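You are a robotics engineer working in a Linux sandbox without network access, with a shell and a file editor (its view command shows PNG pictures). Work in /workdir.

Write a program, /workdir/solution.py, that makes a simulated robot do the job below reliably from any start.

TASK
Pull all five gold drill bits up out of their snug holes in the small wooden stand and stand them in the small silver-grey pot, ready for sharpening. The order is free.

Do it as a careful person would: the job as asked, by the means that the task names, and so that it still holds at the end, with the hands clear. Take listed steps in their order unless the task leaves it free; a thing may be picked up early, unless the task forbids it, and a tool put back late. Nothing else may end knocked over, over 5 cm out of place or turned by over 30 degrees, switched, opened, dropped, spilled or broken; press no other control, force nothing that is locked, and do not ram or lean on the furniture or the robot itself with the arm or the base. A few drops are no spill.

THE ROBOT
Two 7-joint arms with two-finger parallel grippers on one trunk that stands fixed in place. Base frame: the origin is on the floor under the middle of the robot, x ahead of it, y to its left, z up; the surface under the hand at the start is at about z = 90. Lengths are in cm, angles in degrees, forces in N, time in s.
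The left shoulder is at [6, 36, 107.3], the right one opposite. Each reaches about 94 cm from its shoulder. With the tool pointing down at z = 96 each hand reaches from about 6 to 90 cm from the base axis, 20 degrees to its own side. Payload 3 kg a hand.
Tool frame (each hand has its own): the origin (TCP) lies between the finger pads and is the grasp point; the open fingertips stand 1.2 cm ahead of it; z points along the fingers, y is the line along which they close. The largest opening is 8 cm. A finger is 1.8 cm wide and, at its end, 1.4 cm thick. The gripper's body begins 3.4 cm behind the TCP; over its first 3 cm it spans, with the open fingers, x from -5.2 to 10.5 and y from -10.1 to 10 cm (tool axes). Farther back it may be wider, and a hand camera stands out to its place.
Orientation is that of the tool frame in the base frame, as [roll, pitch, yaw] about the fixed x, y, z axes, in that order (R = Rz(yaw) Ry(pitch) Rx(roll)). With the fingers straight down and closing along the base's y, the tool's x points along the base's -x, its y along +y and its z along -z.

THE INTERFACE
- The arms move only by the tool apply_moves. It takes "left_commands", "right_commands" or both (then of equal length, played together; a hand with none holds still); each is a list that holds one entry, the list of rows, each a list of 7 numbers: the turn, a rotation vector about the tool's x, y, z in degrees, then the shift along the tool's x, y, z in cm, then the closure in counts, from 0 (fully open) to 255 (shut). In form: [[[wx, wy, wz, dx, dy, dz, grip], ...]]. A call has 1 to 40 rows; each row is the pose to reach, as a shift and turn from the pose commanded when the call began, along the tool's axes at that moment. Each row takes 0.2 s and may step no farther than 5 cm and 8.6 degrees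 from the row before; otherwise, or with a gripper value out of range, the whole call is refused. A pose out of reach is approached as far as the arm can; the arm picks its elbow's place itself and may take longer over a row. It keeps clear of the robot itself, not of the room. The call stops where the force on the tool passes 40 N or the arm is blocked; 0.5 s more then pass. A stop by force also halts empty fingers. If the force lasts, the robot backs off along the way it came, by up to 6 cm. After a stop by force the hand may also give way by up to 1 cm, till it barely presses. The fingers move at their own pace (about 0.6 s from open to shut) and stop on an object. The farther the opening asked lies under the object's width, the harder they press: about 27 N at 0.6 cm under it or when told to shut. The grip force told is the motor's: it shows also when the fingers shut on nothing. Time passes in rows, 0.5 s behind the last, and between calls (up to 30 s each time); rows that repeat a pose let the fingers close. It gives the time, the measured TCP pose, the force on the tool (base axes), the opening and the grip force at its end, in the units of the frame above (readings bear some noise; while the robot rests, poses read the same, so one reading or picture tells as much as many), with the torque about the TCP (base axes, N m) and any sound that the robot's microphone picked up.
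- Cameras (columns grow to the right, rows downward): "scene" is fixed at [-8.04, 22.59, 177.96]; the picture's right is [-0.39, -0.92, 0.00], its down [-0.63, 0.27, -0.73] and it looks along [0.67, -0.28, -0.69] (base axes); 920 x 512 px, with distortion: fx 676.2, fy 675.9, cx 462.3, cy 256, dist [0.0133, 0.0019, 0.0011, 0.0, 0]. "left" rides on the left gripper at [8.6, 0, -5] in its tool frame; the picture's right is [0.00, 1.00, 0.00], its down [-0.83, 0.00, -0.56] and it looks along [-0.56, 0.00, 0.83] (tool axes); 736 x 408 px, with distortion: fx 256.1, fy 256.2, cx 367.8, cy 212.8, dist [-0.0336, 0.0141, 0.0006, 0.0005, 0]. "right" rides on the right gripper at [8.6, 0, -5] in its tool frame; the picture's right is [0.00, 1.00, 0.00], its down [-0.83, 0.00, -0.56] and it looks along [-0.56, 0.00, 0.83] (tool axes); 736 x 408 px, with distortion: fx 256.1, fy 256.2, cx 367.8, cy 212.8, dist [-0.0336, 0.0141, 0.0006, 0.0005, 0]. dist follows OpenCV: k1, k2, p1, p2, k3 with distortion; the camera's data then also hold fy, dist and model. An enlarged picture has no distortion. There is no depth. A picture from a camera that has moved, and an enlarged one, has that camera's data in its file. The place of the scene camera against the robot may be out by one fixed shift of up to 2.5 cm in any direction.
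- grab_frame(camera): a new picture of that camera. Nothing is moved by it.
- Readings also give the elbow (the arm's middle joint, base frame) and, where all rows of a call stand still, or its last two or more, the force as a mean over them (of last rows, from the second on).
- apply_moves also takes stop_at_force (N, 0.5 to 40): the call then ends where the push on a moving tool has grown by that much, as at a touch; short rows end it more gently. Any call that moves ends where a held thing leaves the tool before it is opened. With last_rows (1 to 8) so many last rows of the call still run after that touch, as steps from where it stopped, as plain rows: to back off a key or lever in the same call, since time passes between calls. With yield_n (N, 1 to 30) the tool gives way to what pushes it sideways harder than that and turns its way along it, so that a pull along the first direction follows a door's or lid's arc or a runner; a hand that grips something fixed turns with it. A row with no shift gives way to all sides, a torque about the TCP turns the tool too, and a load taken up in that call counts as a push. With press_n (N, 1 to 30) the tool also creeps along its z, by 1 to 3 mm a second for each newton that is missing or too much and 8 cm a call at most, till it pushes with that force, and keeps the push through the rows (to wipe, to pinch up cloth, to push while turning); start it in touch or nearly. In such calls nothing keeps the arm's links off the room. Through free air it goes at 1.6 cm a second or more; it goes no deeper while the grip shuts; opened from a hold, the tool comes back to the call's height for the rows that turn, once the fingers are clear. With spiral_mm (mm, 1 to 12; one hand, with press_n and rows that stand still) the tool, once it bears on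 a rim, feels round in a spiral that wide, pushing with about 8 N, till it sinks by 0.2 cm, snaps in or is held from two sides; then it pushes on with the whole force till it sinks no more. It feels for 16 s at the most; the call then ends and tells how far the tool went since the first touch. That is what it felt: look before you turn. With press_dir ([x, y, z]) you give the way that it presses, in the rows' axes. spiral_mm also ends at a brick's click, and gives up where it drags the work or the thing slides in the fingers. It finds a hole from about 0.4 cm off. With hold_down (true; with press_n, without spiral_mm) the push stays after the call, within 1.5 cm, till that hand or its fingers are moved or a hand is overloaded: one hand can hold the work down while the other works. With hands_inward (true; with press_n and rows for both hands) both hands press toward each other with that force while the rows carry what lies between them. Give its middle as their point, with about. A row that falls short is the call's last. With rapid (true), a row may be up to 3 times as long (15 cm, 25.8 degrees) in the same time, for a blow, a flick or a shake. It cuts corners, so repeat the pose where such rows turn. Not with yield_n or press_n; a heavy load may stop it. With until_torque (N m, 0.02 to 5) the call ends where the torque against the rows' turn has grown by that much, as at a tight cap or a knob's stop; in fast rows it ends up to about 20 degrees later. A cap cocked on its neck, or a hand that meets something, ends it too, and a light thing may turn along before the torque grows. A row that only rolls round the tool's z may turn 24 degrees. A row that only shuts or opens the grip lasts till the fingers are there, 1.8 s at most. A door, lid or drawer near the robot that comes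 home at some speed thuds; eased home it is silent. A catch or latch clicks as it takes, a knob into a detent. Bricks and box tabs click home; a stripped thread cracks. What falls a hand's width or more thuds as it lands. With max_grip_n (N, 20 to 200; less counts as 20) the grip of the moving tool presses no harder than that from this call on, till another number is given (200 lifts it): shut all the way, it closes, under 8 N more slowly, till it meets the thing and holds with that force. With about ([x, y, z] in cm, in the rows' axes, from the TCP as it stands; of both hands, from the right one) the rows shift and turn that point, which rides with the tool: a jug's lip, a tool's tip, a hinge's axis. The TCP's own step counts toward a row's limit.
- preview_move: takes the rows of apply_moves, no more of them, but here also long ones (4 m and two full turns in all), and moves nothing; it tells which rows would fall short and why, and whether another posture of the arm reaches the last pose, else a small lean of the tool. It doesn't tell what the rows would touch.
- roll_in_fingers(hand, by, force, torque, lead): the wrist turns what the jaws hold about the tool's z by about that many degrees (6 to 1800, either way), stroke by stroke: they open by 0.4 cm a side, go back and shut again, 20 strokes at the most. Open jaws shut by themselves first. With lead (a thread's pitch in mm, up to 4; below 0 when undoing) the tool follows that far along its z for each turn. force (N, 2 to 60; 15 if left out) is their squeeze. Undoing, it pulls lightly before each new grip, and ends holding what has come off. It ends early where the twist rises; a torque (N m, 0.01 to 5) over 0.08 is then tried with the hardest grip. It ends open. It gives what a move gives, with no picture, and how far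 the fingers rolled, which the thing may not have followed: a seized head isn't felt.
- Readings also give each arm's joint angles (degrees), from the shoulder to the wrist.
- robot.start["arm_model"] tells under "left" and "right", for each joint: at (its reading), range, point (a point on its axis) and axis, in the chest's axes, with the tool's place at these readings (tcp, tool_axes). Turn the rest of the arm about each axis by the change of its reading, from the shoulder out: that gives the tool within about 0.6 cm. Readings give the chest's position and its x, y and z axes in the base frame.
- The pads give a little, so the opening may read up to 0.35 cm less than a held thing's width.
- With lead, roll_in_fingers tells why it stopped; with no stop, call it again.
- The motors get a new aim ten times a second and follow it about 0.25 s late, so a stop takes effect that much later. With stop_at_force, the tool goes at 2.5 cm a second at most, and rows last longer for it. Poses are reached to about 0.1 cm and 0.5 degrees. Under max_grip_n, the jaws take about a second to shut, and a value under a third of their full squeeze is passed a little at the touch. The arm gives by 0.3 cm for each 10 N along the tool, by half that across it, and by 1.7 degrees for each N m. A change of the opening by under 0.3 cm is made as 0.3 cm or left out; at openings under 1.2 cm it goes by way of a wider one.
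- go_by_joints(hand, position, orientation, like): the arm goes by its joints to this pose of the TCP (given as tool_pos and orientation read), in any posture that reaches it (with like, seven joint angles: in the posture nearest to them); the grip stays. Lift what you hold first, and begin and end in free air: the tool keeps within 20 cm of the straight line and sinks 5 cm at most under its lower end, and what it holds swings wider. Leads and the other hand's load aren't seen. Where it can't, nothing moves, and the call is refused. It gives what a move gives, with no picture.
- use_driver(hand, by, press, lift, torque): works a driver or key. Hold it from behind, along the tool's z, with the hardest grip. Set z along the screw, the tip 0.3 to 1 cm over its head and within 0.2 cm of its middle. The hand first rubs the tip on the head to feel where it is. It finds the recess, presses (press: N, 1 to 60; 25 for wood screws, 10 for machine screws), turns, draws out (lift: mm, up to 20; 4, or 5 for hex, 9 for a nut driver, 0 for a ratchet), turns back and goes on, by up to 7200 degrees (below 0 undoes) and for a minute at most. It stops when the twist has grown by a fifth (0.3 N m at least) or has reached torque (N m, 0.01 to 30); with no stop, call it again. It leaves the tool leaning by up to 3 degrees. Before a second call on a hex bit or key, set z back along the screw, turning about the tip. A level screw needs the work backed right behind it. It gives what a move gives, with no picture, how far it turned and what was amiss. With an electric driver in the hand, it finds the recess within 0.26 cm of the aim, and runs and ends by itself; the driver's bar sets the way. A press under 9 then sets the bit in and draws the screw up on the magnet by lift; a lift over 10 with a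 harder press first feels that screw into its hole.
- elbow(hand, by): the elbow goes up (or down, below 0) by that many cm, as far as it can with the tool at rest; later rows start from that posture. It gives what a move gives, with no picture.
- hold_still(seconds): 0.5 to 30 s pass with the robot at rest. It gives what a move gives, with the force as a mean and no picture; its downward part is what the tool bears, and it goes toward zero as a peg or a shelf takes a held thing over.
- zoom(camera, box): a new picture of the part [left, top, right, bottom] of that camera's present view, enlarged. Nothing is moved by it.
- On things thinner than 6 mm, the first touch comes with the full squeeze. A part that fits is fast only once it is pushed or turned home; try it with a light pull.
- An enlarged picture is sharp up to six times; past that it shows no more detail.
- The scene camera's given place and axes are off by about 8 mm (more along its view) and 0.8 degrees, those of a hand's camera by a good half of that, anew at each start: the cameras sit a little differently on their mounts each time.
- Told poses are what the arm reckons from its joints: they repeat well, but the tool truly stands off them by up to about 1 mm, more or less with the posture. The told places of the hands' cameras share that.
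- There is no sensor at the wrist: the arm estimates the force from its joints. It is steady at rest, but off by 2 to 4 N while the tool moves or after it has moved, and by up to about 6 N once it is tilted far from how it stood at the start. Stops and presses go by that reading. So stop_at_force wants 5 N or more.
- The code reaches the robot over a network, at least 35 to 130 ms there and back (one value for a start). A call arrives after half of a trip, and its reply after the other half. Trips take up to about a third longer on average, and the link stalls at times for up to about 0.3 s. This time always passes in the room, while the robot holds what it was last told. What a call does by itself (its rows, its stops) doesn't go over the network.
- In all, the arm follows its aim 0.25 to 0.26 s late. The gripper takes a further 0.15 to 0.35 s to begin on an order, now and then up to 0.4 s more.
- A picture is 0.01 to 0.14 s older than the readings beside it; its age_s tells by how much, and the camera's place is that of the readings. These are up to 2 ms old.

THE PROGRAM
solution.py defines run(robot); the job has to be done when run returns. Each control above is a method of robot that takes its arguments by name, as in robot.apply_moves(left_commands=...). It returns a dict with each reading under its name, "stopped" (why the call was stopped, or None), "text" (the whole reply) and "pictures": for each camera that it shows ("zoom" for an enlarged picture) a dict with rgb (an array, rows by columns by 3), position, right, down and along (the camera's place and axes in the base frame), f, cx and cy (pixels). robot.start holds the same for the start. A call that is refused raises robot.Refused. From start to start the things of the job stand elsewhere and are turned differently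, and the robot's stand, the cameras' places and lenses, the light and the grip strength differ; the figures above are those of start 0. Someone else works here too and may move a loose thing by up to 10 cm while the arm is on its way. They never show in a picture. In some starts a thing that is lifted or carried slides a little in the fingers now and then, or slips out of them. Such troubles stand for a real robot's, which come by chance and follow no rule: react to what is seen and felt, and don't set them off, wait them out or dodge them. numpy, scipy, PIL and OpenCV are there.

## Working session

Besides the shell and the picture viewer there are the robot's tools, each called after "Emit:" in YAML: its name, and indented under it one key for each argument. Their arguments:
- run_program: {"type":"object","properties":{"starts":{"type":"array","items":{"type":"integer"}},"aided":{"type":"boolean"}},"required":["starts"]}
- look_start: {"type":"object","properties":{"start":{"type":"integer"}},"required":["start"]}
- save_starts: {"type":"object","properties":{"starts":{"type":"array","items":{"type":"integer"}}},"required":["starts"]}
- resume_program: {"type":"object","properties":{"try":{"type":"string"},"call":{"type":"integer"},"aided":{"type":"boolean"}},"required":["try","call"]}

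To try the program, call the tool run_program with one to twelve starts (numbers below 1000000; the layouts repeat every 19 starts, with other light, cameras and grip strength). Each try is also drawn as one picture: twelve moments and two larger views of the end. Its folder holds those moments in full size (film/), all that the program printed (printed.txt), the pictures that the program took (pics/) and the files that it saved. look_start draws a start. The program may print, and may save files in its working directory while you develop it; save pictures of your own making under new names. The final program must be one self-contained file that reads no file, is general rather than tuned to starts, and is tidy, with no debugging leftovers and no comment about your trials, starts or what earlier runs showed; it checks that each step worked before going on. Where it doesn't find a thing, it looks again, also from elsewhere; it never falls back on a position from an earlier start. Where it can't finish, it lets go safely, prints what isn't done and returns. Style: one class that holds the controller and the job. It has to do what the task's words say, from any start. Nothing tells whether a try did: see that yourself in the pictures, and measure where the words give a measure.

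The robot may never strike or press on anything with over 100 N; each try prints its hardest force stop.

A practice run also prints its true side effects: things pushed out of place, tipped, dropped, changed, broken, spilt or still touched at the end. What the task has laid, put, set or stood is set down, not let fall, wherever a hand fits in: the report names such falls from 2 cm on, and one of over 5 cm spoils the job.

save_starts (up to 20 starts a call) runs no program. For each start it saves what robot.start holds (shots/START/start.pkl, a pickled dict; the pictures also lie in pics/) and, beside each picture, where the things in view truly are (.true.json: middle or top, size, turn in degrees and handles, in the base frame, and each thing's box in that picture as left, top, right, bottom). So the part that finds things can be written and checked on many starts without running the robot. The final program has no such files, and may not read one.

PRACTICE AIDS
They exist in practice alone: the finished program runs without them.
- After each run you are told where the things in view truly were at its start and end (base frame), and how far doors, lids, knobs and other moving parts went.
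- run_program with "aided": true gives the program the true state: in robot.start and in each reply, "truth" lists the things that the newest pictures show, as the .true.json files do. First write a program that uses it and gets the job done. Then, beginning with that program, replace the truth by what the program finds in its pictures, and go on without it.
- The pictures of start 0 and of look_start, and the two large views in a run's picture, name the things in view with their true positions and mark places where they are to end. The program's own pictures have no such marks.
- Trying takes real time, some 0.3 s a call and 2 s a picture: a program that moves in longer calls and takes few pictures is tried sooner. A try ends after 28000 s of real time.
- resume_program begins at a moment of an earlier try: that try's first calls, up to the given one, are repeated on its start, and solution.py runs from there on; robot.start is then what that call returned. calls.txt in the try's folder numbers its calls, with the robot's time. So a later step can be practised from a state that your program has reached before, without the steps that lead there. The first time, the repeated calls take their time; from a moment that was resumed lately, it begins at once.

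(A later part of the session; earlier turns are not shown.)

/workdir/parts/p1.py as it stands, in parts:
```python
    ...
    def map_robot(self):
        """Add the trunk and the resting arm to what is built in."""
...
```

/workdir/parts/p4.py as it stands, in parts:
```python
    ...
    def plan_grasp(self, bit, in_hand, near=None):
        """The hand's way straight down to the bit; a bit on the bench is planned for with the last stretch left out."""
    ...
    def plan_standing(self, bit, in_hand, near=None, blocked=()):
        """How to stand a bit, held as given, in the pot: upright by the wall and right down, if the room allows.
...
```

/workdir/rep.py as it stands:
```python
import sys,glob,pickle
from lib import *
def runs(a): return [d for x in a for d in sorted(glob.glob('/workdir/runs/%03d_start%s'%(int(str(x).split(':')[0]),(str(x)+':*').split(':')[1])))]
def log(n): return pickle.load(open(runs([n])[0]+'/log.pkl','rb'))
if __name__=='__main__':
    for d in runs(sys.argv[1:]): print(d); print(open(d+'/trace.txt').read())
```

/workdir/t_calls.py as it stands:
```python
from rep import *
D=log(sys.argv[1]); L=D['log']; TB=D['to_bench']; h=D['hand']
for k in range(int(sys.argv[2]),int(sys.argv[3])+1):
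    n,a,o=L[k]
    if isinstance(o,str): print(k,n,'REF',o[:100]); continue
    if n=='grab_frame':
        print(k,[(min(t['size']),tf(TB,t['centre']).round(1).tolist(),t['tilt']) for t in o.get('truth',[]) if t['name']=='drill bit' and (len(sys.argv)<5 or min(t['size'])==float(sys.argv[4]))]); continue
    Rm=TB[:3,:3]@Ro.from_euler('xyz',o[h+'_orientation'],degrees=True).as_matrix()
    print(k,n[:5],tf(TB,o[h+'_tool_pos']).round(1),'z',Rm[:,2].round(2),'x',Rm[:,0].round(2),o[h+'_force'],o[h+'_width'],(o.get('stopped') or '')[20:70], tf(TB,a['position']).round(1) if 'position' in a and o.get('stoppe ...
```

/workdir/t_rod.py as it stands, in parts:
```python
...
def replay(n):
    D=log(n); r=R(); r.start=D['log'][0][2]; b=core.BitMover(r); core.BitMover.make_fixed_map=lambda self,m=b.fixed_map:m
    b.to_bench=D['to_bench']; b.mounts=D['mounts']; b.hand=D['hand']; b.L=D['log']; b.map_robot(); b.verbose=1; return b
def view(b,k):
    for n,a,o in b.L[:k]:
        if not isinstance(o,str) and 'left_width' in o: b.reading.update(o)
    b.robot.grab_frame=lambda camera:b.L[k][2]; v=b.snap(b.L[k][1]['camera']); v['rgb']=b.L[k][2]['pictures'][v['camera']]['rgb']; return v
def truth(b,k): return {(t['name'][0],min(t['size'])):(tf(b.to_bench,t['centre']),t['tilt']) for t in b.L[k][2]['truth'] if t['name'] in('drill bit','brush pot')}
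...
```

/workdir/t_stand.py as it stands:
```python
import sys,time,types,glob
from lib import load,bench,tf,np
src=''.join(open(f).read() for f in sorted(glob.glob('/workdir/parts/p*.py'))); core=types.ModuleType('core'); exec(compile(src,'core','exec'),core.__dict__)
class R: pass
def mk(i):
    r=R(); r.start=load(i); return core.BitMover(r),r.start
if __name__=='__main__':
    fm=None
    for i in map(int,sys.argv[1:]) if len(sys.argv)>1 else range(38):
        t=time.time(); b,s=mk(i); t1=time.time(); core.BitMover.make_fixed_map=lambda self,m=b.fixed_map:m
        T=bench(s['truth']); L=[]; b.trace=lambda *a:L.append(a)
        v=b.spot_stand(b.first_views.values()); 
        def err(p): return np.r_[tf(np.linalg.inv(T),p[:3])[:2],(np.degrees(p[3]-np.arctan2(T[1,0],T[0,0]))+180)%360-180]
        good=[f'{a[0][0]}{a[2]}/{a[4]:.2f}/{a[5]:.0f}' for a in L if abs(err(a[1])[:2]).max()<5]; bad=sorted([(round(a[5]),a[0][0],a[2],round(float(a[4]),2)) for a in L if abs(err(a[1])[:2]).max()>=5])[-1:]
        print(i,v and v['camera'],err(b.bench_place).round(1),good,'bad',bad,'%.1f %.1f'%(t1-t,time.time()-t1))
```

```bash
cd /workdir && cat parts/p0.py parts/p1.py; sed -n 150,200p runs/033_start167/trace.txt | cut -c1-200
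```

```text
"""Pull five drill bits out of their wooden stand and stand them in the small grey pot.

All work is done in the bench frame, which the cameras tie to the screwed-down stand:
x points to the wall, y along the row of posts toward the small bores, z up from the floor.
Lengths are in cm, angles in radians, poses are 4 x 4 matrices.
"""
from contextlib import suppress
from itertools import groupby, product

import cv2
import numpy as np
from scipy.ndimage import map_coordinates, maximum_filter
from scipy.optimize import least_squares
from scipy.sparse.csgraph import dijkstra
from scipy.spatial.distance import cdist
from scipy.spatial.transform import Rotation

HANDS = ("left", "right")
UP = np.array([0.0, 0.0, 1.0])
BENCH_TOP = 90.0
BIT_COUNT = 5
SHANK = 0.38  # the share of a bit's length, from its foot, that is dark

# The stand: a plank with a row of bored posts.
PLANK = np.array([-2.5, 2.5, -8.0, 14.0, BENCH_TOP, 90.8])
POSTS = np.arange(-6.0, 13.0, 3.0)
BORES = np.linspace(1.0, 0.4, 7)
POST_RADIUS, POST_TOP = 1.4, 94.8
STAND_MARKS = np.array([[x, y, z] for x in (-1.5, 1.5) for y in (-7, 3, 13) for z in (96, 103)])

# The pot: a thin tapered wall with a bright rim.
RIM_RADIUS, RIM_HEIGHT = 2.9, 98.42
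POT_FLOOR, FLOOR_RADIUS, MOUTH_RADIUS = 90.4, 2.2, 2.7

# What is built in round the stand. Boxes are (x0, x1, y0, y1, z0, z1).
BENCH = (-52, 19, -130, 130, 60, BENCH_TOP)
FIXED_BOXES = [
    BENCH, (19, 40, -130, 130, 60, 200),                                     # bench, wall
    (-2.5, 19, -16, 130, 149.5, 200), (4, 19, -6, -4, 141, 150),             # shelf
    (-41, -3, -40, -18, 90, 93), (-39, -19, -39, -19, 106, 109),             # drill press
    (-26.5, -24, -38, -20, 109, 111.5), (-19, -6, -33.5, -24.5, 102, 109),
    (-37, -4, -35.5, -22.5, 134.5, 152), (-37.5, 9, -37, -21, 151, 162),
    (-27, -23, -23, -20, 141, 145), (-41, -36, -31, -27, 141, 147),
    (-39, -21, 22, 40, 90, 91), (-37, -23, 24, 38, 91, 100),                 # buffing machine
    (-38, -35, 25, 37, 105, 112), (-40, -37, 30, 32, 93.5, 97),
    (-50, -40, -5, 3, 90, 91), (-12, 2, 26, 40, 90, 94),                     # low things on the bench
    (-43, 19, 67, 130, 90, 120),                                             # bench grinder
    (-38, 19, -130, -38, 90, 200), (-45, -15, -84, -62, 90, 130),            # all that lies behind the drill press
    tuple(PLANK), (-POST_RADIUS, POST_RADIUS, -7.4, 13.4, 90, POST_TOP)]     # the stand
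# Cylinders are (axis, middle, radius, half length).
FIXED_CYLINDERS = [
    (1, (-30, 10, 106), 7.5, 1.25), (1, (-30, 10, 106), 2.6, 1.75),          # buffing machine
    (1, (-30, 31, 106), 0.85, 21), (1, (-30, 31, 106), 6.6, 7.6),
    (1, (-30, 31, 106), 5.3, 9), (1, (-30, 52, 106), 7.5, 1.5),
    (2, (-10.5, -29, 114), 3.1, 21), (2, (2.5, -29, 142), 6.5, 10),          # drill press
    (2, (-30, -29, 127), 6.8, 8), (2, (-47, 11, 92.4), 2.4, 2.4)]
# Rods are (one end, other end, radius).
FIXED_RODS = [((-23, 30, 94), (17, 23.5, 107), 0.8), ((-30, -29, 113), (-30, -29, 120), 0.5)]

# The distance map has cells of 1 cm and holds distances up to FAR.
MAP_ORIGIN, MAP_SHAPE, FAR = np.array([-105, -110, 70]), (131, 201, 115), 13.0

# By about how much a hand's camera may sit off its given place and axes.
MOUNT_SLACK = np.array([0.5, 0.5, 0.5, 0.01, 0.01, 0.01])

# About how far each joint moves the arm's outer parts for each radian.
LEVERS = np.array([60, 60, 45, 45, 22, 25, 14])

HOPELESS = 25.0     # a plan that costs more is not carried out
CRAMPED = 10.0      # a lying bit that costs more to take is first pushed clear
REGRIP = 15.0       # what it costs to set a bit down and take it anew
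MOST_TRIES = 12     # for each bit
TIGHT = 1.2         # with less room than this the hand moves slowly and by feel
CLEAR_HEIGHT = 105  # no loose thing on the bench reaches up to here
LAST_STRETCH = 1.0  # the part of the way down to a lying bit that is made by feel
MOST_SHORT = 4.4    # a bit is never let go with its foot higher over the pot's floor


def unit(v):
    return v / np.maximum(np.linalg.norm(v, axis=-1, keepdims=True), 1e-9)


def circle(count):
    angle = np.arange(count) * 2 * np.pi / count
    return np.stack([np.cos(angle), np.sin(angle), 0 * angle], 1)


def pose_of(axes, position):
    pose = np.zeros(np.broadcast_shapes(np.shape(axes)[:-2], np.shape(position)[:-1]) + (4, 4))
    pose[..., :3, :3], pose[..., :3, 3], pose[..., 3, 3] = axes, position, 1
    return pose


def turn(vector):
    return Rotation.from_rotvec(vector).as_matrix()


def apply(pose, points):
    """Points (k, 3) carried by one pose, or by each of a stack of poses."""
    return np.asarray(points, float) @ np.swapaxes(pose[..., :3, :3], -1, -2) + pose[..., None, :3, 3]


def shifted(pose, by):
    return pose_of(pose[..., :3, :3], pose[..., :3, 3] + by)


def rod_frame(foot, axis, side):
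    """A frame at a rod's foot with z along the rod and y toward the given side."""
    across = unit(np.cross(side, axis))
    return pose_of(np.stack(np.broadcast_arrays(across, np.cross(axis, across), axis), -1), foot)


def rod_distance(points, start, end):
    along = end - start
    share = np.clip(((points - start) * along).sum(-1) / (along * along).sum(-1), 0, 1)
    return np.linalg.norm(points - start - share[..., None] * along, axis=-1)


def sample(image, pixels, outside=0.0):
    return map_coordinates(image, [pixels[..., 1], pixels[..., 0]], order=1, cval=outside)


def peaks(score, spacing, count):
    """Indices of the highest local maxima of an array."""
    found = np.argwhere(score == maximum_filter(score, spacing))
    return found[np.argsort(-score[tuple(found.T)])[:count]]


def bit_length(diameter):
    return 5.5 + 8 * diameter


class Trouble(Exception):
    """A step did not work out."""


class Refusal(Trouble):
    """The robot did not take a call."""


class Slip(Trouble):
    """The held bit has left the fingers."""


class BitMover:
    """The controller and the job."""

    def __init__(self, robot):
        self.robot = robot
        self.reading = dict(robot.start)
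        self.random = np.random.default_rng(1)
        self.bench_place, self.to_bench = np.zeros(4), np.eye(4)
        self.mounts = {name: np.zeros(6) for name in HANDS + ("scene",)}
        self.first_views = {name: self.make_view(name, picture) for name, picture in robot.start["pictures"].items()}
        self.arms = {hand: self.make_arm(hand) for hand in HANDS}
        self.hand = HANDS[0]
        self.grip = {hand: 0 for hand in HANDS}
        self.trail = []
        self.bits = []
        self.held = None
        self.pot = None
        self.fixed_map = self.room_map = self.map = self.make_fixed_map()

    # ---------------------------------------------------------------- the arms' geometry

    def make_arm(self, hand):
        """Joint axes, limits and a covering of balls, at the arm's start posture in the base frame."""
        start = self.robot.start
        model = start["arm_model"][hand]
        chest = pose_of(np.transpose(start["chest axes"]), start["chest position"])
        axis = unit(np.array(model["axis"]) @ chest[:3, :3].T)
        point = apply(chest, model["point"])
        tool = chest @ pose_of(Rotation.from_matrix(np.transpose(model["tool_axes"])).as_matrix(), model["tcp"])
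        side = np.sign(axis[0, 2])
        shoulder, elbow, wrist, flange = point[[0, 3, 4, 6]]
        upper = unit(point[2] - shoulder)
        fore = axis[4] * np.sign(axis[4] @ (wrist - elbow))
        back = -tool[:3, 2]
        balls = [(0, shoulder - k * UP, 7.0) for k in (10, 18, 26)]
        balls += [(1, shoulder + k * axis[1], 6.2) for k in (-7, 0, 7)]
        balls += [(1, shoulder + k * upper, 6.3) for k in (9, 16, 23)]
        balls += [(2, (shoulder + 25 * upper + elbow) / 2 + k * axis[3], 5.5) for k in (-3, 3)]
        balls += [(3, elbow + k * axis[3], 5.8) for k in (-6, 0, 6)]
        balls += [(3, (wrist - 31.4 * fore + elbow) / 2 + k * axis[3], 5.5) for k in (-3, 3)]
        balls += [(3, wrist - k * fore, 6.0) for k in (29.4, 25.4)]
        balls += [(4, wrist - a * fore + side * b * axis[5], r) for a, b, r in (
            (22, 0, 6), (18, 3, 5.5), (14, 6.5, 4.3), (10.5, 8, 4), (7, 8.5, 4.3), (3.5, 8, 5), (0, 7.5, 5.7), (0, 4, 5.7))]
        balls += [(5, wrist, 5.4), (5, (wrist + flange + 10.7 * back) / 2, 5.2)]
        balls += [(5, flange + k * back, 5.0) for k in (9.7, 14.2)]
        link, centre, radius = map(np.array, zip(*balls))
        return dict(axis=axis, point=point, zero=np.radians(model["at"]), limits=np.radians(model["range"]),
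                    camera=np.linalg.inv(self.tool(hand)) @ self.first_views[hand]["pose"],
                    tool=tool, side=side, link=link, centre=np.c_[centre, np.ones(len(link))], radius=radius)

    def hand_balls(self, opening, hand=None):
        """Balls (x, y, z, radius) in the tool frame that cover the gripper; the first twelve are the fingers."""
        balls = []
        for side in (-1, 1):
            balls += [(x, side * (opening / 2 + 0.72), z, 0.75) for x in (-0.35, 0.35) for z in (0.55, -0.1)]
            balls += [(0, side * (opening / 2 + 1.5), -1.5, 1.05), (0, side * (opening / 2 + 1.7), -2.8, 1.15)]
        balls += [(x, y, -4.3, 0.85) for x in (-1, 1) for y in np.linspace(-9.4, 9.4, 13)]
        balls += [(0, y, z, r) for z, r in ((-6, 2.2), (-8.7, 2.7)) for y in np.linspace(r - 10.5, 10.5 - r, 7)]
        balls += [(x, y, z, 1.2) for x in (-1.1, 1.1) for y in (-9.2, 9.2) for z in (-6, -8, -10)]
        balls += [(-4.25, y, z, 1.45) for y in (-0.7, 0.7) for z in (-5.7, -7.5)]
        balls += [(x, 0, 0.4 * x - 10.7, 0.85) for x in (3.5, 5, 6.5)] + [(9.4, 0, -6.8, 2.1)]
        balls += [(x, y, -13.6, 2.5) for x in (-1.3, 1.3) for y in (4.5, 7)] + [(0, 0, -13.8, 4.9), (0, -8, -11.8, 2.6)]
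        return np.array(balls) * [1, -self.arms[hand or self.hand]["side"], 1, 1]

    def tool_balls(self):
        """The gripper as it is now, with the bit that it holds."""
        balls = self.hand_balls(self.opening())
        if self.held:
            line = np.linspace(*self.held["in_hand"], 14)
            balls = np.vstack([balls, np.c_[line, np.full(len(line), 0.6)]])
        return balls

    def other_hand(self):
        return HANDS[self.hand == "left"]

    def shoulder(self, hand):
        return apply(self.to_bench, self.arms[hand]["point"])[0]

    def joints(self, hand=None):
        return np.radians(self.reading[(hand or self.hand) + "_joint angles"])

    def tool(self, hand=None):
        hand = hand or self.hand
        axes = Rotation.from_euler("xyz", self.reading[hand + "_orientation"], degrees=True).as_matrix()
        return self.to_bench @ pose_of(axes, self.reading[hand + "_tool_pos"])

    def chain(self, postures, hand=None):
        """For each posture, how its seven links have moved, and the tool's pose."""
        arm = self.arms[hand or self.hand]
        frame, links = self.to_bench, []
        for axis, point, angle in zip(arm["axis"], arm["point"], (np.atleast_2d(postures) - arm["zero"]).T):
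            axes = turn(angle[:, None] * axis)
            frame = frame @ pose_of(axes, point - axes @ point)
            links.append(frame)
        return np.stack(links, 1), frame @ arm["tool"]

    def solve(self, postures, goals, rounds=30):
        """Damped least-squares inverse kinematics: postures that keep off the limits, and which of them arrived."""
        arm = self.arms[self.hand]
        low, high = arm["limits"].T + [[0.2], [-0.2]]
        for _ in range(rounds):
            links, tools = self.chain(postures)
            axes = np.einsum("nkij,kj->nki", links[..., :3, :3], arm["axis"])
            points = np.einsum("nkij,kj->nki", links[..., :3, :3], arm["point"]) + links[..., :3, 3]
            twist = Rotation.from_matrix(goals[..., :3, :3] @ tools[:, :3, :3].transpose(0, 2, 1)).as_rotvec()
            error = np.hstack([(goals[..., :3, 3] - tools[:, :3, 3]) / 30, twist])
            jacobian = np.concatenate([np.cross(axes, tools[:, None, :3, 3] - points) / 30, axes], 2)
            gram = jacobian.transpose(0, 2, 1) @ jacobian + 0.002 * np.eye(6)
            step = (jacobian @ np.linalg.solve(gram, error[..., None]))[..., 0]
            postures = np.clip(postures + step / np.maximum(1, abs(step).max(1, keepdims=True) / 0.4), low, high)
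        return postures, abs(error).max(1) < 0.003

    def link_balls(self, links, hand=None):
        arm = self.arms[hand or self.hand]
        return np.einsum("nkij,kj->nki", links[:, arm["link"], :3], arm["centre"])

    # ---------------------------------------------------------------- free room

    @staticmethod
    def stamp(grid, low, high, distance):
        """Enter a solid that lies between two corners, given its distance function, into a map."""
        first = np.clip(np.floor(low - FAR - MAP_ORIGIN), 0, MAP_SHAPE).astype(int)
        last = np.clip(np.ceil(high + FAR + 1 - MAP_ORIGIN), 0, MAP_SHAPE).astype(int)
        window = tuple(map(slice, first, last))
        if (last > first).all():
            points = np.stack(np.mgrid[window], -1).astype(np.float32) + MAP_ORIGIN.astype(np.float32)
            grid[window] = np.minimum(grid[window], distance(points))

    @staticmethod
    def overshoot(excess):
        return np.linalg.norm(np.maximum(excess, 0), axis=-1) + np.minimum(excess.max(-1), 0)

    def stamp_box(self, grid, box):
        low, high = np.array(box[::2], float), np.array(box[1::2], float)
        self.stamp(grid, low, high, lambda p: self.overshoot(np.maximum(low - p, p - high)))

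    def stamp_cylinder(self, grid, axis, middle, radius, half):
        reach = np.where(np.arange(3) == axis, half, radius)

        def distance(points):
            offset = points - middle
            radial = np.linalg.norm(np.delete(offset, axis, -1), axis=-1)
            return self.overshoot(np.stack([abs(offset[..., axis]) - half, radial - radius], -1))
        self.stamp(grid, middle - reach, middle + reach, distance)

    def stamp_rod(self, grid, start, end, radius):
        start, end = np.array(start, float), np.array(end, float) + 1e-3
        self.stamp(grid, np.minimum(start, end) - radius, np.maximum(start, end) + radius,
                   lambda p: rod_distance(p, start, end) - radius)

    def make_fixed_map(self):
        grid = np.full(MAP_SHAPE, FAR, np.float32)
        for box in FIXED_BOXES:
            self.stamp_box(grid, box)
        for cylinder in FIXED_CYLINDERS:
            self.stamp_cylinder(grid, *cylinder)
        for rod in FIXED_RODS:
            self.stamp_rod(grid, *rod)
        return grid

    def map_robot(self):
        """Add the trunk and the resting arm to what is built in."""
        other = self.other_hand()
        self.room_map = self.fixed_map.copy()
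        self.stamp_rod(self.room_map, *apply(self.to_bench, [[-8, 0, 60], [-8, 0, 190]]), 7)
        links, tools = self.chain(self.joints(other), other)
        centres = np.vstack([self.link_balls(links, other)[0],
                             apply(tools[0], [[0, 0, -2], [0, -7, -7], [0, 0, -9], [0, 7, -7], [8, 0, -7]])])
        for centre, radius in zip(centres, np.r_[self.arms[other]["radius"] + 3, 8, 8, 9, 8, 7]):
            self.stamp_rod(self.room_map, centre, centre, radius)
        self.map_things()

    def map_things(self, without=()):
        """Add the pot and the bits, as far as they are known."""
        self.map = self.room_map.copy()
        if self.pot is None:
            self.map_pot_anywhere()
        else:
            self.stamp_cylinder(self.map, 2, np.r_[self.pot, 94.25], 3.0, 4.25)
        for bit in self.bits:
            if bit["ends"] is not None and not any(bit is other for other in without):
                self.stamp_rod(self.map, *bit["ends"], bit["diameter"] / 2)

    def pot_top(self):
        return max([RIM_HEIGHT] + [bit["ends"][:, 2].max() for bit in self.bits_in("pot")])

    def map_pot_anywhere(self):
        """While the pot's place is in doubt, keep the whole bench free up to its height."""
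        self.stamp_box(self.map, (*BENCH[:5], self.pot_top()))

    def distance(self, points, grid=None):
        cells = np.moveaxis(points - MAP_ORIGIN, -1, 0)
        return map_coordinates(self.map if grid is None else grid, cells, order=1, mode="nearest")

    def ball_room(self, tools, balls, grid=None):
        return (self.distance(apply(tools, balls[:, :3]), grid) - balls[:, 3]).min(-1)

    def arm_room(self, links, tools):
        """The least gap of the arm's links to the room, and of the hand to its own arm."""
        arm = self.arms[self.hand]
        centres = self.link_balls(links)
        gap = (self.distance(centres) - arm["radius"])[:, arm["link"] > 1].min(1) - 0.7
        corners = apply(tools, [[9.4, 0, -6.8], [0, -8.5, -9], [0, 8.5, -9], [0, 0, 0], [0, 0, 10]])
        inner = arm["link"] < 5
        apart = np.linalg.norm(corners[:, :, None] - centres[:, None, inner], axis=-1) - arm["radius"][inner] - 3.5
        return np.minimum(gap, 3 * apart.min((1, 2)))

    def room_and_height(self, postures, balls):
        """For each posture the least gap of arm and hand, and the height of the hand's lowest point."""
        links, tools = self.chain(postures)
        return np.minimum(self.arm_room(links, tools), self.ball_room(tools, balls)), self.lowest(tools, balls)

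    @staticmethod
    def lowest(tools, balls):
        return (apply(tools, balls[:, :3])[..., 2] - balls[:, 3]).min(-1)
```

```bash
cd /workdir && cat parts/p3.py; python t_calls.py 33:167 26 34 | cut -c1-250; python t_calls.py 33:167 93 101 | cut -c1-200; ls runs/033_start167
```

```text
    # ---------------------------------------------------------------- moving

    def call(self, control, **arguments):
        """Use one of the robot's controls. Returns why it was stopped, if it was."""
        try:
            reply = getattr(self.robot, control)(**arguments)
        except self.robot.Refused as refusal:
            raise Refusal(f"{control} was refused: {refusal}")
        self.reading.update(reply)
        if self.held:
            self.check_hold(self.held)
        return reply["stopped"]

    def holds(self, bit):
        return -0.38 < self.opening() - bit["diameter"] < 0.25

    def check_hold(self, bit):
        """Notice a bit that has left the fingers, or has slid toward their ends, where the pads sink in deeper."""
        foot, tip = bit["in_hand"]
        if not self.holds(bit):
            self.held = None
            bit.update(where="lost", last_seen=apply(self.tool(), bit["in_hand"]).mean(0))
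            raise Slip("a bit slipped out of the fingers")
        if self.opening() < bit["gripped_at"] - 0.06:
            axis = unit(foot - tip) * (bit["taken_from"] == "stand")
            bit.update(in_hand=bit["in_hand"] + max(0.6 - tip @ axis, 0) * axis, gripped_at=self.opening(), slid=True)
            self.trace("slid", self.opening())

    def play(self, rows, **options):
        rows = [[*map(float, row), self.grip[self.hand]] for row in rows]
        return self.call("apply_moves", **{self.hand + "_commands": [rows]}, **options)

    def glide(self, goal, pace=1.5, **options):
        """Move the tool along a straight line, by about pace cm a row."""
        step = np.linalg.inv(self.tool()) @ goal
        row = np.r_[Rotation.from_matrix(step[:3, :3]).as_rotvec(degrees=True), step[:3, 3]]
        count = int(np.clip(max(np.linalg.norm(row[:3]) / 4, np.linalg.norm(row[3:]) / pace) + 1, 1, 40))
        return self.play(np.linspace(0 * row, row, count + 1)[1:], **options)

    def set_opening(self, opening):
        self.held = None
        self.grip[self.hand] = int(round(255 * (1 - opening / 8)))
        self.play(np.zeros((3, 6)))

    def opening(self):
        return self.reading[self.hand + "_width"]

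    def find_route(self, goal, margin):
        """Postures that lead to the goal with room to spare and without dipping toward the bench.

        They come from a lazily checked roadmap of random and earlier ones.
        """
        start, balls = self.joints(), self.tool_balls()
        ends = np.array([start, goal])
        end_room, end_height = self.room_and_height(ends, balls)
        floor = min(end_height.min() - 2, CLEAR_HEIGHT)

        def spare(postures):
            wanted = (np.minimum(end_room, margin) - 0.3 + 0.12 * cdist(postures * LEVERS, ends * LEVERS)).min(1)
            room, height = self.room_and_height(postures, balls)
            return np.minimum(room - np.minimum(wanted, margin), height - floor)

        def free(a, b):
            return spare(np.linspace(a, b, int(np.linalg.norm((a - b) * LEVERS)) + 3)).min() > 0

        if free(start, goal):
            return [goal]
        low, high = self.arms[self.hand]["limits"].T + [[0.2], [-0.2]]
        for count, spread in ((300, 0.3), (40, 0.3), (600, 0.6), (1200, 1.0)):
            nodes = start + np.clip(self.random.uniform(-0.3, 1.3, (count, 1)), 0, 1) * (goal - start)
            nodes += self.random.normal(0, spread, (count, 7)) * self.random.uniform(0.1, 1, (count, 1))
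            raised = shifted(self.chain(nodes[::2])[1], self.random.uniform(0, 15, (count // 2, 1)) * UP)
            nodes[::2] = self.solve(nodes[::2], raised, 6)[0]
            nodes = np.vstack([np.clip(nodes, low, high), *self.trail[-40:]])
            nodes = np.vstack([ends, nodes[(spare(nodes) > 0.2) & (self.chain(nodes)[1][:, 2, 2] < 0.3)]])
            lengths = cdist(nodes * LEVERS, nodes * LEVERS) ** 1.3 + 15
            checked = set()
            for _ in range(max(count, 300)):
                total, before = dijkstra(lengths, indices=1, return_predecessors=True)
                if not np.isfinite(total[0]):
                    break
                path = [0]
                while path[-1] != 1:
                    path.append(before[path[-1]])
                for a, b in zip(path, path[1:]):
                    if (a, b) not in checked and not free(nodes[a], nodes[b]):
                        lengths[a, b] = lengths[b, a] = np.inf
                        break
                    checked.add((a, b))
                else:
                    return self.shorten(nodes[path], free)
        return None

    @staticmethod
    def shorten(path, free):
        route, at = [], 0
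        while at < len(path) - 1:
            at = next(k for k in range(len(path) - 1, at, -1) if k == at + 1 or free(path[at], path[k]))
            route.append(path[at])
        return route

    def swing(self, start, end, splits=3):
        """Go from one posture to another; a move that is refused is made in halves, a very short one in a straight line."""
        goal = self.chain(end)[1][0]
        pose = np.linalg.inv(self.to_bench) @ goal
        try:
            stopped = self.call(
                "go_by_joints", hand=self.hand, position=pose[:3, 3].tolist(), like=np.degrees(end).tolist(),
                orientation=Rotation.from_matrix(pose[:3, :3]).as_euler("xyz", degrees=True).tolist())
        except Refusal:
            self.trace("refused", splits)
            if splits:
                self.swing(start, (start + end) / 2, splits - 1)
                return self.swing((start + end) / 2, end, splits - 1)
            stopped = self.glide(goal, stop_at_force=12)
        if stopped:
            raise Trouble(f"the arm was stopped on its way: {stopped}")

    def travel(self, goal, margin=3.0):
        """Take the arm to a posture in short swings, round whatever is in the way, and by feel where room is tight."""
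        route = self.find_route(goal, margin) or self.find_route(goal, margin / 2)
        if not route:
            raise Trouble("there is no free way for the arm")
        for start, end in zip([self.joints()] + route, route):
            postures = np.linspace(start, end, int(abs((end - start) * LEVERS.clip(45)).max()) + 2)
            tools = self.chain(postures)[1]
            tight = self.ball_room(tools, self.tool_balls()) < TIGHT
            for slow, run in groupby(range(len(postures) - 1), lambda k: tight[k:k + 2].any()):
                steps = list(run)
                for piece in np.array_split(steps, len(steps) // (6 if slow else 41) + 1):
                    if not slow:
                        self.swing(postures[piece[0]], postures[piece[-1] + 1])
                    elif self.glide(tools[piece[-1] + 1], stop_at_force=12):
                        raise Trouble("the hand touched something on its way")
                    self.trail.append(postures[piece[-1] + 1])

    # ---------------------------------------------------------------- choosing poses

    @staticmethod
    def crowding(room, margin):
        return 3 * np.maximum(1 - room / margin, 0) ** 2 + 25 * np.maximum(margin / 5 - room, 0)

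    def hand_cost(self, tops, ends, balls, margin):
        """How close the hand comes to the room and to loose things on the straight way from top to end."""
        tools = np.stack([ends + share * (tops - ends) for share in (0, 0.1, 0.25, 0.5, 0.75, 1)], 1)
        room = self.ball_room(tools, balls, self.room_map).min(1)
        gap = self.ball_room(tools[:, :3], balls).min(1)
        return self.crowding(room, margin) + 3 * np.clip(0.3 - gap, 0, 2) + 0.4 * np.clip(1.2 - gap, 0, 1)

    def arm_cost(self, seeds, tops, ends, near, margin, rounds):
        """Postures for the tops, and how awkward the arm is on the way from there to the ends."""
        postures, arrived = self.solve(seeds, tops, rounds)
        low, high = self.arms[self.hand]["limits"].T
        moving, room, play = postures, FAR, np.pi
        for share in (0, 1 / 3, 2 / 3, 1):
            if share:
                moving, followed = self.solve(moving, tops + share * (ends - tops), 4)
                arrived &= followed
            room = np.minimum(room, self.arm_room(*self.chain(moving)))
            play = np.minimum(play, np.minimum(moving - low, high - moving).min(1))
        cost = self.crowding(room, margin) + 5 * np.maximum(0.42 - play, 0) + 1000 * ~arrived
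        cost += 2 * np.maximum(abs(moving - postures).max(1) - 0.6, 0)
        return postures, cost + 0.012 * np.linalg.norm((postures - near) * LEVERS, axis=1)

    def choose(self, strokes, choices, jitter, balls, near=None, margin=3.0):
        """The best straight stroke of the tool, with a posture for its top.

        strokes turns rows of free parameters into top poses, end poses and costs of its own;
        the given choices of those are sifted and the best of them are improved by random jitter.
        """
        near = self.joints() if near is None else near
        tops, ends, cost = strokes(choices)
        choices = choices[np.argsort(cost + self.hand_cost(tops, ends, balls, margin))[:max(200, len(choices) // 8)]]
        choices = np.repeat(choices, 2, 0)
        seeds = near + self.random.normal(0, 0.7, (len(choices), 7)) * (np.arange(len(choices)) % 2)[:, None]
        for step in range(9):
            tops, ends, cost = strokes(choices)
            postures, arm = self.arm_cost(seeds, tops, ends, near, margin, 8 if step else 25)
            cost = cost + arm + self.hand_cost(tops, ends, balls, margin)
            best = np.argsort(cost)[:25]
            plan = dict(top=tops[best[0]], end=ends[best[0]], posture=postures[best[0]], cost=cost[best[0]],
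                        choice=choices[best[0]])
            if step >= 2 and not 2.5 < plan["cost"] < 40:
                break
            noise = np.tile(np.r_[0, 0.2, 0.3, 0.5, 0.5, 0.7, 1, 1], len(best))[:, None]
            choices = np.repeat(choices[best], 8, 0) + noise * jitter * self.random.normal(size=(len(noise), len(jitter)))
            seeds = np.repeat(postures[best], 8, 0) + noise * self.random.normal(0, 0.2, (len(noise), 7))
        return plan

    def in_sight(self, tools, points, balls):
        """Which of the points the hand's camera sees from each of the tool poses."""
        view = self.first_views[self.hand]
        cameras = tools @ self.arms[self.hand]["camera"]
        pixels = self.project(view, points, cameras)
        seen = ((pixels > 12) & (pixels < view["size"] - 12)).all(-1)
        eye = self.arms[self.hand]["camera"][:3, 3]
        rays = unit(apply(np.linalg.inv(tools), points) - eye)
        for ball in balls[balls[:, 2] > -3]:
            away = np.linalg.norm(ball[:3] - eye)
            seen &= rays @ (ball[:3] - eye) < np.sqrt(away ** 2 - ball[3] ** 2)
        lines = np.linspace(points + 0 * cameras[:, None, :3, 3], cameras[:, None, :3, 3] + 0 * points, 18)[1:-2]
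        return seen & (self.distance(lines, self.room_map).min(0) > 0.2)

    def look_at(self, points, span, unlike=(), side=None, margin=3.0):
        """Bring the hand's camera to where it sees most of the points, from within a span of distances.

        It looks from above, or from the given side, and otherwise than in the given views.
        """
        camera, balls = self.arms[self.hand]["camera"], self.tool_balls()
        earlier = np.array([self.camera_pose(view) for view in unlike]).reshape(-1, 4, 4)

        def strokes(choices):
            heading, lean, aim, away = choices[:, :1], choices[:, 1:3], choices[:, 3:5], np.clip(choices[:, 5:], *span)
            axes = turn(np.c_[lean, 0 * heading]) @ turn(heading * UP) @ np.diag([-1, 1, -1])
            sight = unit(np.c_[aim, np.ones(len(aim))]) * away @ camera[:3, :3].T + camera[:3, 3]
            tools = pose_of(axes, points.mean(0) - np.einsum("nij,nj->ni", axes, sight))
            cost = 6 * (1 - self.in_sight(tools, points, balls).mean(1)) + 0.5 * np.linalg.norm(lean, axis=1)
            cameras = tools @ camera
            bearing = unit(cameras[:, :3, 3] - points.mean(0))
            cost += 4 * (np.maximum(0.85 - bearing[:, 2], 0) if side is None else np.linalg.norm(bearing - side, axis=1))
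            cost += 2.0 * (self.ball_room(tools, balls) < margin)
            if self.held:
                foot, tip = self.held["in_hand"]
                cost += 1.5 * np.arccos(np.clip(axes[:, 2] @ unit(tip - foot), -1, 1))
            for pose in earlier:
                turned = Rotation.from_matrix(cameras[:, :3, :3] @ pose[:3, :3].T).magnitude()
                parallax = np.linalg.norm(bearing - unit(pose[:3, 3] - points.mean(0)), axis=1)
                cost += 1.5 * np.maximum(1 - turned / 0.9, 0) + 2.5 * np.maximum(1 - parallax / 0.45, 0)
            return tools, tools, cost

        choices = self.random.uniform([-np.pi, -0.8, -0.8, -0.5, -0.45, span[0]],
                                      [np.pi, 0.8, 0.8, 0.5, 0.25, span[1]], (1500, 6))
        plan = self.choose(strokes, choices, np.array([0.2, 0.1, 0.1, 0.08, 0.08, 2]), balls, margin=margin)
        self.trace("look", plan["cost"], plan["top"][:3, 3])
        if plan["cost"] > 25:
            raise Trouble("the camera can't be brought to a view of the place")
        self.travel(plan["posture"], margin)
        return self.snap()

26 apply [ -0.1   6.  100.6] z [-0. -0. -1.] x [-0.03 -1.    0.  ] [0.3, -0.2, 1.2] 0.61  
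27 apply [ -0.   6. 108.] z [-0. -0. -1.] x [-0.03 -1.    0.  ] [-0.7, 0.2, -1.6] 0.61  
28 go_by [ -8.5  11.4 114.3] z [ 0.03  0.02 -1.  ] x [-0.67 -0.74 -0.04] [0.4, 0.6, -0.4] 0.61  
29 go_by [-17.9  15.  117.8] z [ 0.05  0.05 -1.  ] x [-0.99 -0.12 -0.06] [1.8, 0.4, -2.5] 0.61  
30 go_by [-23.8  16.4 118.8] z [ 0.08  0.05 -1.  ] x [-0.95  0.32 -0.06] [-1.3, 0.2, -1.2] 0.0  the held thing left the tool; the commanded pose  [-27.1  16.8 118.6]
31 apply [-23.7  16.4 121.7] z [ 0.08  0.05 -1.  ] x [-0.95  0.32 -0.05] [-1.0, -1.3, -1.9] 0.0  
32 go_by [-14.6   5.7 116.9] z [ 0.08  0.27 -0.96] x [-0.09  0.96  0.26] [-0.9, 0.2, -0.9] 0.0  
33 [(1.0, [-0.1, -6.0, 97.5], 0), (0.9, [-0.1, -3.0, 97.1], 0), (0.8, [-0.1, -0.0, 96.7], 0), (0.7, [-0.0, 3.0, 96.3], 0), (0.6, [-34.3, 16.2, 90.3], 90)]
34 go_by [-18.   21.3 117.4] z [ 0.06  0.18 -0.98] x [0.05 0.98 0.18] [-1.8, 0.3, -0.4] 0.0  
93 [(1.0, [-0.1, -6.0, 97.5], 0), (0.9, [-0.1, -3.0, 97.1], 0), (0.8, [-0.1, -0.0, 96.7], 0), (0.7, [-0.0, 3.0, 96.3], 0), (0.6, [-34.3, 16.2, 90.3], 90)]
94 go_by [-37.1   0.5 116.8] z [-0.42  0.15 -0.9 ] x [-0.35  0.88  0.31] [-0.4, 0.5, -1.8] 0.0  
95 go_by [-32.1  11.3 119.2] z [ 0.13 -0.11 -0.99] x [-0.52  0.84 -0.16] [0.9, 0.3, -1.8] 0.0  
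96 go_by [-36.8  19.2 112. ] z [ 0.33 -0.13 -0.94] x [-0.44  0.86 -0.27] [1.8, -1.1, -1.9] 0.0  
97 [(1.0, [-0.1, -6.0, 97.5], 0), (0.9, [-0.1, -3.0, 97.1], 0), (0.8, [-0.1, -0.0, 96.7], 0), (0.7, [-0.0, 3.0, 96.3], 0), (0.6, [-34.3, 16.2, 90.3], 90)]
98 go_by [-38.7  18.8 111.4] z [ 0.24 -0.06 -0.97] x [ 0.22  0.98 -0.01] [0.3, 0.6, -1.6] 0.0  
99 go_by [-40.7  19.2 111.1] z [ 0.17  0.04 -0.99] x [0.78 0.6  0.16] [1.3, 0.6, -1.8] 0.0  
100 go_by [-42.5  20.3 111.1] z [ 0.11  0.15 -0.98] x [ 0.99 -0.    0.11] [2.4, -0.2, 0.2] 0.0  
101 [(1.0, [-0.1, -6.0, 97.5], 0), (0.9, [-0.1, -3.0, 97.1], 0), (0.8, [-0.1, -0.0, 96.7], 0), (0.7, [-0.0, 3.0, 96.3], 0), (0.6, [-34.3, 16.2, 90.3], 90)]
calls.txt
film
film.png
log.pkl
pics
printed.txt
solution.py
trace.txt
```

```bash
cd /workdir && sed -n 283,335p parts/p4.py; cat t_push.py
```

```text
            axes = unit(np.c_[mouth - foot, np.full(len(foot), RIM_HEIGHT - POT_FLOOR)])
            feet, short = np.c_[self.pot + foot, np.full(len(foot), POT_FLOOR)], np.clip(choices[:, 5], 0, MOST_SHORT - 0.4)
            seated = self.tools_for(in_hand, feet, axes, choices[:, 4])
            tops, ends = shifted(seated, axes * (entry - POT_FLOOR) / axes[:, 2:]), shifted(seated, axes * short[:, None])
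            line = feet[:, None] + (short[:, None] + np.linspace(0, length + 2, 40))[..., None] * axes[:, None]
            cost = 1.2 * lean.any(1) + 0.1 * np.linalg.norm(lean, axis=1) + 0.4 * (short > 0) + 0.8 * short + 4 * (short > 1.6)
            cost += 0.6 * (FLOOR_RADIUS - radius - 0.25 - np.linalg.norm(foot, axis=1))
            offsets = apply(ends, balls[:, :3]) - np.r_[self.pot, RIM_HEIGHT]
            gap = self.overshoot(np.stack([np.linalg.norm(offsets[..., :2], axis=-1) - RIM_RADIUS, offsets[..., 2]], -1))
            cost += 15 * np.maximum(0.3 - (gap - balls[:, 3]).min(1), 0)
            for other in others:
                gap = rod_distance(line, *other["ends"]).min(1) - radius - other["diameter"] / 2
                cost += 6 * np.maximum(0.45 - gap, 0)
                top = apply(np.linalg.inv(ends), np.linspace(other["ends"].mean(0), other["ends"][1], 12))
                gap = self.overshoot(abs(top + 1.2 * UP) - [0.95, radius + 1.9, 2.4]).min(1) - other["diameter"] / 2
                cost += 2 * np.clip(0.45 - gap, 0, 1)
                apart = np.arctan2(*foot.T) - np.arctan2(*(other["ends"][0, :2] - self.pot))
                cost += 0.5 * (1 - np.cos(BIT_COUNT * apart)) / len(others) * (len(others) < BIT_COUNT - 1)
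            reach = feet[:, None] + np.linspace(8, length + entry - POT_FLOOR, 14)[:, None] * axes[:, None]
            cost += self.crowding(self.distance(reach, self.room_map).min(1) - radius, 1.5)
            for place in blocked:
                cost += 2 * np.maximum(1.2 - np.linalg.norm(line - place, axis=-1).min(1), 0)
            return tops, ends, cost

        choices = self.random.uniform([-2, -2, -4, -4, -np.pi, -4], [2, 2, 4, 4, np.pi, 4], (2400, 6))
        choices[::2, 2:4] = 0
        choices[:1600, 5] = -0.5
        return self.choose(strokes, choices, np.array([0.3, 0.3, 0.4, 0.4, 0.15, 0.4]), balls, near)

    def plan_transfer(self, bit):
        """A way to hold the bit that suits both its place and the pot, with the stroke that takes it, if there is one."""
        least, best, lying = np.inf, None, bit["where"] == "bench"
        for cost, in_hand in self.holds_for(bit):
            if least < 3.0 + cost:
                break
            grasp = self.plan_grasp(bit, in_hand)
            cost += 6 * sum(np.linalg.norm(in_hand - failed) < 0.5 for failed in bit["failed_holds"])
            if grasp["cost"] > (CRAMPED if lying else HOPELESS) or least < 1.0 + cost + grasp["cost"]:
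                continue
            standing = self.plan_standing(bit, in_hand, grasp["posture"])
            if standing["cost"] < HOPELESS:
                again = self.plan_grasp(bit, in_hand, standing["posture"])
                grasp = again if again["cost"] < grasp["cost"] + 3 else grasp
            elif not lying:
                continue
            self.trace("plan", in_hand[0], grasp["cost"], standing["cost"], standing["choice"])
            cost += grasp["cost"] + min(standing["cost"], REGRIP if lying else np.inf)
            if cost < least:
                least, best = cost, (in_hand, grasp)
        return best

    def plan_push(self, bit, stretch):
        """A stroke down beside a cramped bit from where the shut fingers can push it that far toward free room.
from t_rod import *
for n,k,dd,ends in (('25:44',91,.8,[-10.76,-0.67,90.98,-7.81,10.85,90.4]),('25:48',162,.9,[-26.76,-9.2,90.47,-16.5,-16.69,90.43]),('24:53',109,.8,[-26.47,10.73,90.4,-31.28,11.93,101.21]),('25:43',74,.8,[-3.3,-2,90,-3.3,-2,101.9]),('25:43',74,.8,[-3,-4,90.4,-3,7.9,90.4]),('25:43',74,.8,[-4.5,-8,90.4,-4.5,3.9,90.4])):
    b=replay(n); b.verbose=0; v=view(b,k); T={}
    for j in range(k+1):
        if b.L[j][0] in('grab_frame','start'): T.update(truth(b,j))
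    b.pot=[p[:2] for kk,(p,_) in T.items() if kk[0]=='b'][0]; b.bits=[]
    for kk,(p,tl) in T.items():
        if kk[0]=='d' and kk[1]!=dd: b.bits.append(dict(diameter=kk[1],ends=p+np.outer([-.5,.5],[0,0,5.5+8*kk[1]]),where='stand' if abs(p[0])<.5 else 'pot'))
    bit=dict(diameter=dd,length=5.5+8*dd,ends=np.reshape(ends,(2,3)).astype(float),where='bench',failed_holds=[]); b.bits.append(bit); b.map_robot()
    t=time.time(); tr=b.plan_transfer(bit); t1=time.time(); p,push=b.plan_push(bit,8.0)
    print(n,b.pot,tr and (tr[0][0],round(tr[1]['cost'],1)),'push',round(p['cost'],1),p['choice'],p['end'][:3,3],push,'%.1f %.1f'%(t1-t,time.time()-t1))
```

```bash
cd /workdir && cat t_rod.py | head -40; cat > t_lean.py <<'E'
from t_rod import *
n,k,dd,ends='33:167',101,.6,[-28.97,16.87,90.39,-39.19,15.62,90.29]
b=replay(n); b.verbose=0; v=view(b,k); T={}
for j in range(k+1):
    if b.L[j][0] in('grab_frame','start'): T.update(truth(b,j))
b.pot=[p[:2] for kk,(p,_) in T.items() if kk[0]=='b'][0]; b.bits=[]
for kk,(p,tl) in T.items():
    if kk[0]=='d' and kk[1]!=dd: b.bits.append(dict(diameter=kk[1],ends=p+np.outer([-.5,.5],[0,0,5.5+8*kk[1]]),where='stand' if abs(p[0])<.5 else 'pot'))
bit=dict(diameter=dd,length=5.5+8*dd,ends=np.reshape(ends,(2,3)).astype(float),where='bench',failed_holds=[]); b.bits.append(bit); b.map_robot()
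tilt=np.pi/2
def hold(slant, depth): return np.outer([depth - bit["length"], depth], [np.sin(slant), 0, -np.cos(slant)])
for less in (0,0.25,0.45,0.6,0.7):
  for depth in (1.3,2.0,2.6):
    for sign in (1,-1):
        ih=hold(sign*(tilt-less),depth)+[0,0,(1.2-.3+.9*abs(less))]
        g=b.plan_grasp(bit,ih)
        s=b.plan_standing(bit,ih,g['posture'])['cost'] if g['cost']<30 else -1
        print(less,depth,sign,round(g['cost'],1),round(s,1),g['end'][:3,2],g['end'][:3,3])
E
python t_lean.py
```

```text
from t_stand import *
from rep import log
from overlay import sheet,cv2
def replay(n):
    D=log(n); r=R(); r.start=D['log'][0][2]; b=core.BitMover(r); core.BitMover.make_fixed_map=lambda self,m=b.fixed_map:m
    b.to_bench=D['to_bench']; b.mounts=D['mounts']; b.hand=D['hand']; b.L=D['log']; b.map_robot(); b.verbose=1; return b
def view(b,k):
    for n,a,o in b.L[:k]:
        if not isinstance(o,str) and 'left_width' in o: b.reading.update(o)
    b.robot.grab_frame=lambda camera:b.L[k][2]; v=b.snap(b.L[k][1]['camera']); v['rgb']=b.L[k][2]['pictures'][v['camera']]['rgb']; return v
def truth(b,k): return {(t['name'][0],min(t['size'])):(tf(b.to_bench,t['centre']),t['tilt']) for t in b.L[k][2]['truth'] if t['name'] in('drill bit','brush pot')}
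def show(b,v,at,s=2,h=75):
    im=cv2.resize(v['rgb'],None,fx=s,fy=s,interpolation=cv2.INTER_CUBIC)
    for bit in b.bits:
        if bit['ends'] is not None and bit['where']!='stand': p=np.int32((b.project(v,bit['ends'])+.5)*s); cv2.line(im,tuple(p[0]),tuple(p[1]),(0,255,0),1)
    c=np.int32(b.project(v,np.array([at]))[0]*s).clip(h*s,None); return im[c[1]-h*s:c[1]+h*s,c[0]-h*s:c[0]+h*s]
if __name__=='__main__':
    ims=[]
    for n,k1,k2,ds in(('9:7',76,85,(.6,.7,.8,.9)),('9:3',68,82,(.6,.7,.8)),('9:10',88,100,(.6,.7,.8,.9))):
        b=replay(n); T=truth(b,k1); b.pot=[p[:2] for k,(p,t) in T.items() if k[0]=='b'][0]
        b.bits=[dict(diameter=d,length=core.bit_length(d),where='pot',ends=np.array([np.r_[b.pot,90.4],np.r_[b.pot,100]])) for d in ds]
        v1=view(b,k1); k2=max(k for k in range(k2+1) if b.L[k][0]=='grab_frame'); b.held=dict(in_hand=np.array([[0,0,12.],[0,0,-1]])); v2=view(b,k2)
        b.pot,sh=b.fit_pot([v1,v2],b.pot); t=time.time(); b.fit_potted([v1,v2]); print(sh,[(T['d',d][0][:2].round(1).tolist(),T['d',d][1]) for d in ds[::-1]],time.time()-t)
        ims+=[show(b,v,np.r_[b.pot,98],h=55) for v in(v1,v2)]
    sheet(ims,6)
0 1.3 1 221.9 -1 [ 0.02 -0.06 -1.  ] [-37.92  15.83  92.2 ]
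0 1.3 -1 269.2 -1 [ 0.01  0.01 -1.  ] [-37.91  15.77  92.2 ]
0 2.0 1 239.1 -1 [ 0.02 -0.06 -1.  ] [-37.22  15.91  92.21]
0 2.0 -1 287.0 -1 [ 0.01 -0.01 -1.  ] [-37.22  15.87  92.21]
0 2.6 1 242.9 -1 [ 0.02 -0.05 -1.  ] [-36.63  15.98  92.21]
0 2.6 -1 294.5 -1 [ 0.01 -0.01 -1.  ] [-36.62  15.95  92.22]
0.25 1.3 1 156.9 -1 [ 0.31 -0.44 -0.84] [-38.25  16.27  92.25]
0.25 1.3 -1 1107.5 -1 [ 0.25  0.09 -0.96] [-38.18  15.68  92.39]
0.25 2.0 1 1118.9 -1 [ 0.26 -0.01 -0.97] [-37.5   15.87  92.4 ]
0.25 2.0 -1 310.4 -1 [ 0.32 -0.55 -0.77] [-37.57  16.48  92.18]
0.25 2.6 1 1138.8 -1 [ 0.26 -0.01 -0.97] [-36.9   15.94  92.4 ]
0.25 2.6 -1 254.5 -1 [ 0.3  -0.33 -0.9 ] [-36.95  16.3   92.32]
0.45 1.3 1 1005.1 -1 [ 0.54 -0.84 -0.02] [-38.61  16.87  91.33]
0.45 1.3 -1 1017.0 -1 [ 0.44  0.02 -0.9 ] [-38.48  15.75  92.47]
0.45 2.0 1 381.7 -1 [ 0.51 -0.57 -0.64] [-37.88  16.61  92.14]
0.45 2.0 -1 390.6 -1 [ 0.51 -0.55 -0.66] [-37.88  16.58  92.17]
0.45 2.6 1 1091.7 -1 [ 0.44  0.02 -0.9 ] [-37.19  15.91  92.48]
0.45 2.6 -1 371.6 -1 [ 0.51 -0.52 -0.68] [-37.28  16.62  92.21]
0.6 1.3 1 1047.6 -1 [ 0.57  0.04 -0.82] [-38.73  15.72  92.48]
0.6 1.3 -1 1054.8 -1 [ 0.59 -0.15 -0.79] [-38.76  15.99  92.44]
0.6 2.0 1 635.6 -1 [ 0.65 -0.66 -0.38] [-38.15  16.81  91.85]
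0.6 2.0 -1 640.5 -1 [ 0.65 -0.66 -0.37] [-38.15  16.81  91.84]
0.6 2.6 1 627.9 -1 [ 0.65 -0.65 -0.39] [-37.55  16.88  91.87]
0.6 2.6 -1 1058.4 -1 [ 0.57  0.04 -0.82] [-37.44  15.88  92.49]
0.7 1.3 1 1094.5 -1 [ 0.65  0.05 -0.76] [-38.9   15.7   92.46]
0.7 1.3 -1 1090.1 -1 [ 0.65  0.08 -0.76] [-38.89  15.65  92.46]
0.7 2.0 1 1030.3 -1 [0.63 0.06 0.77] [-38.18  15.77  90.13]
0.7 2.0 -1 1060.9 -1 [ 0.66 -0.04 -0.75] [-38.22  15.92  92.46]
0.7 2.6 1 1106.6 -1 [ 0.65  0.05 -0.76] [-37.61  15.86  92.47]
0.7 2.6 -1 1063.6 -1 [ 0.66  0.   -0.75] [-37.62  15.93  92.47]
```

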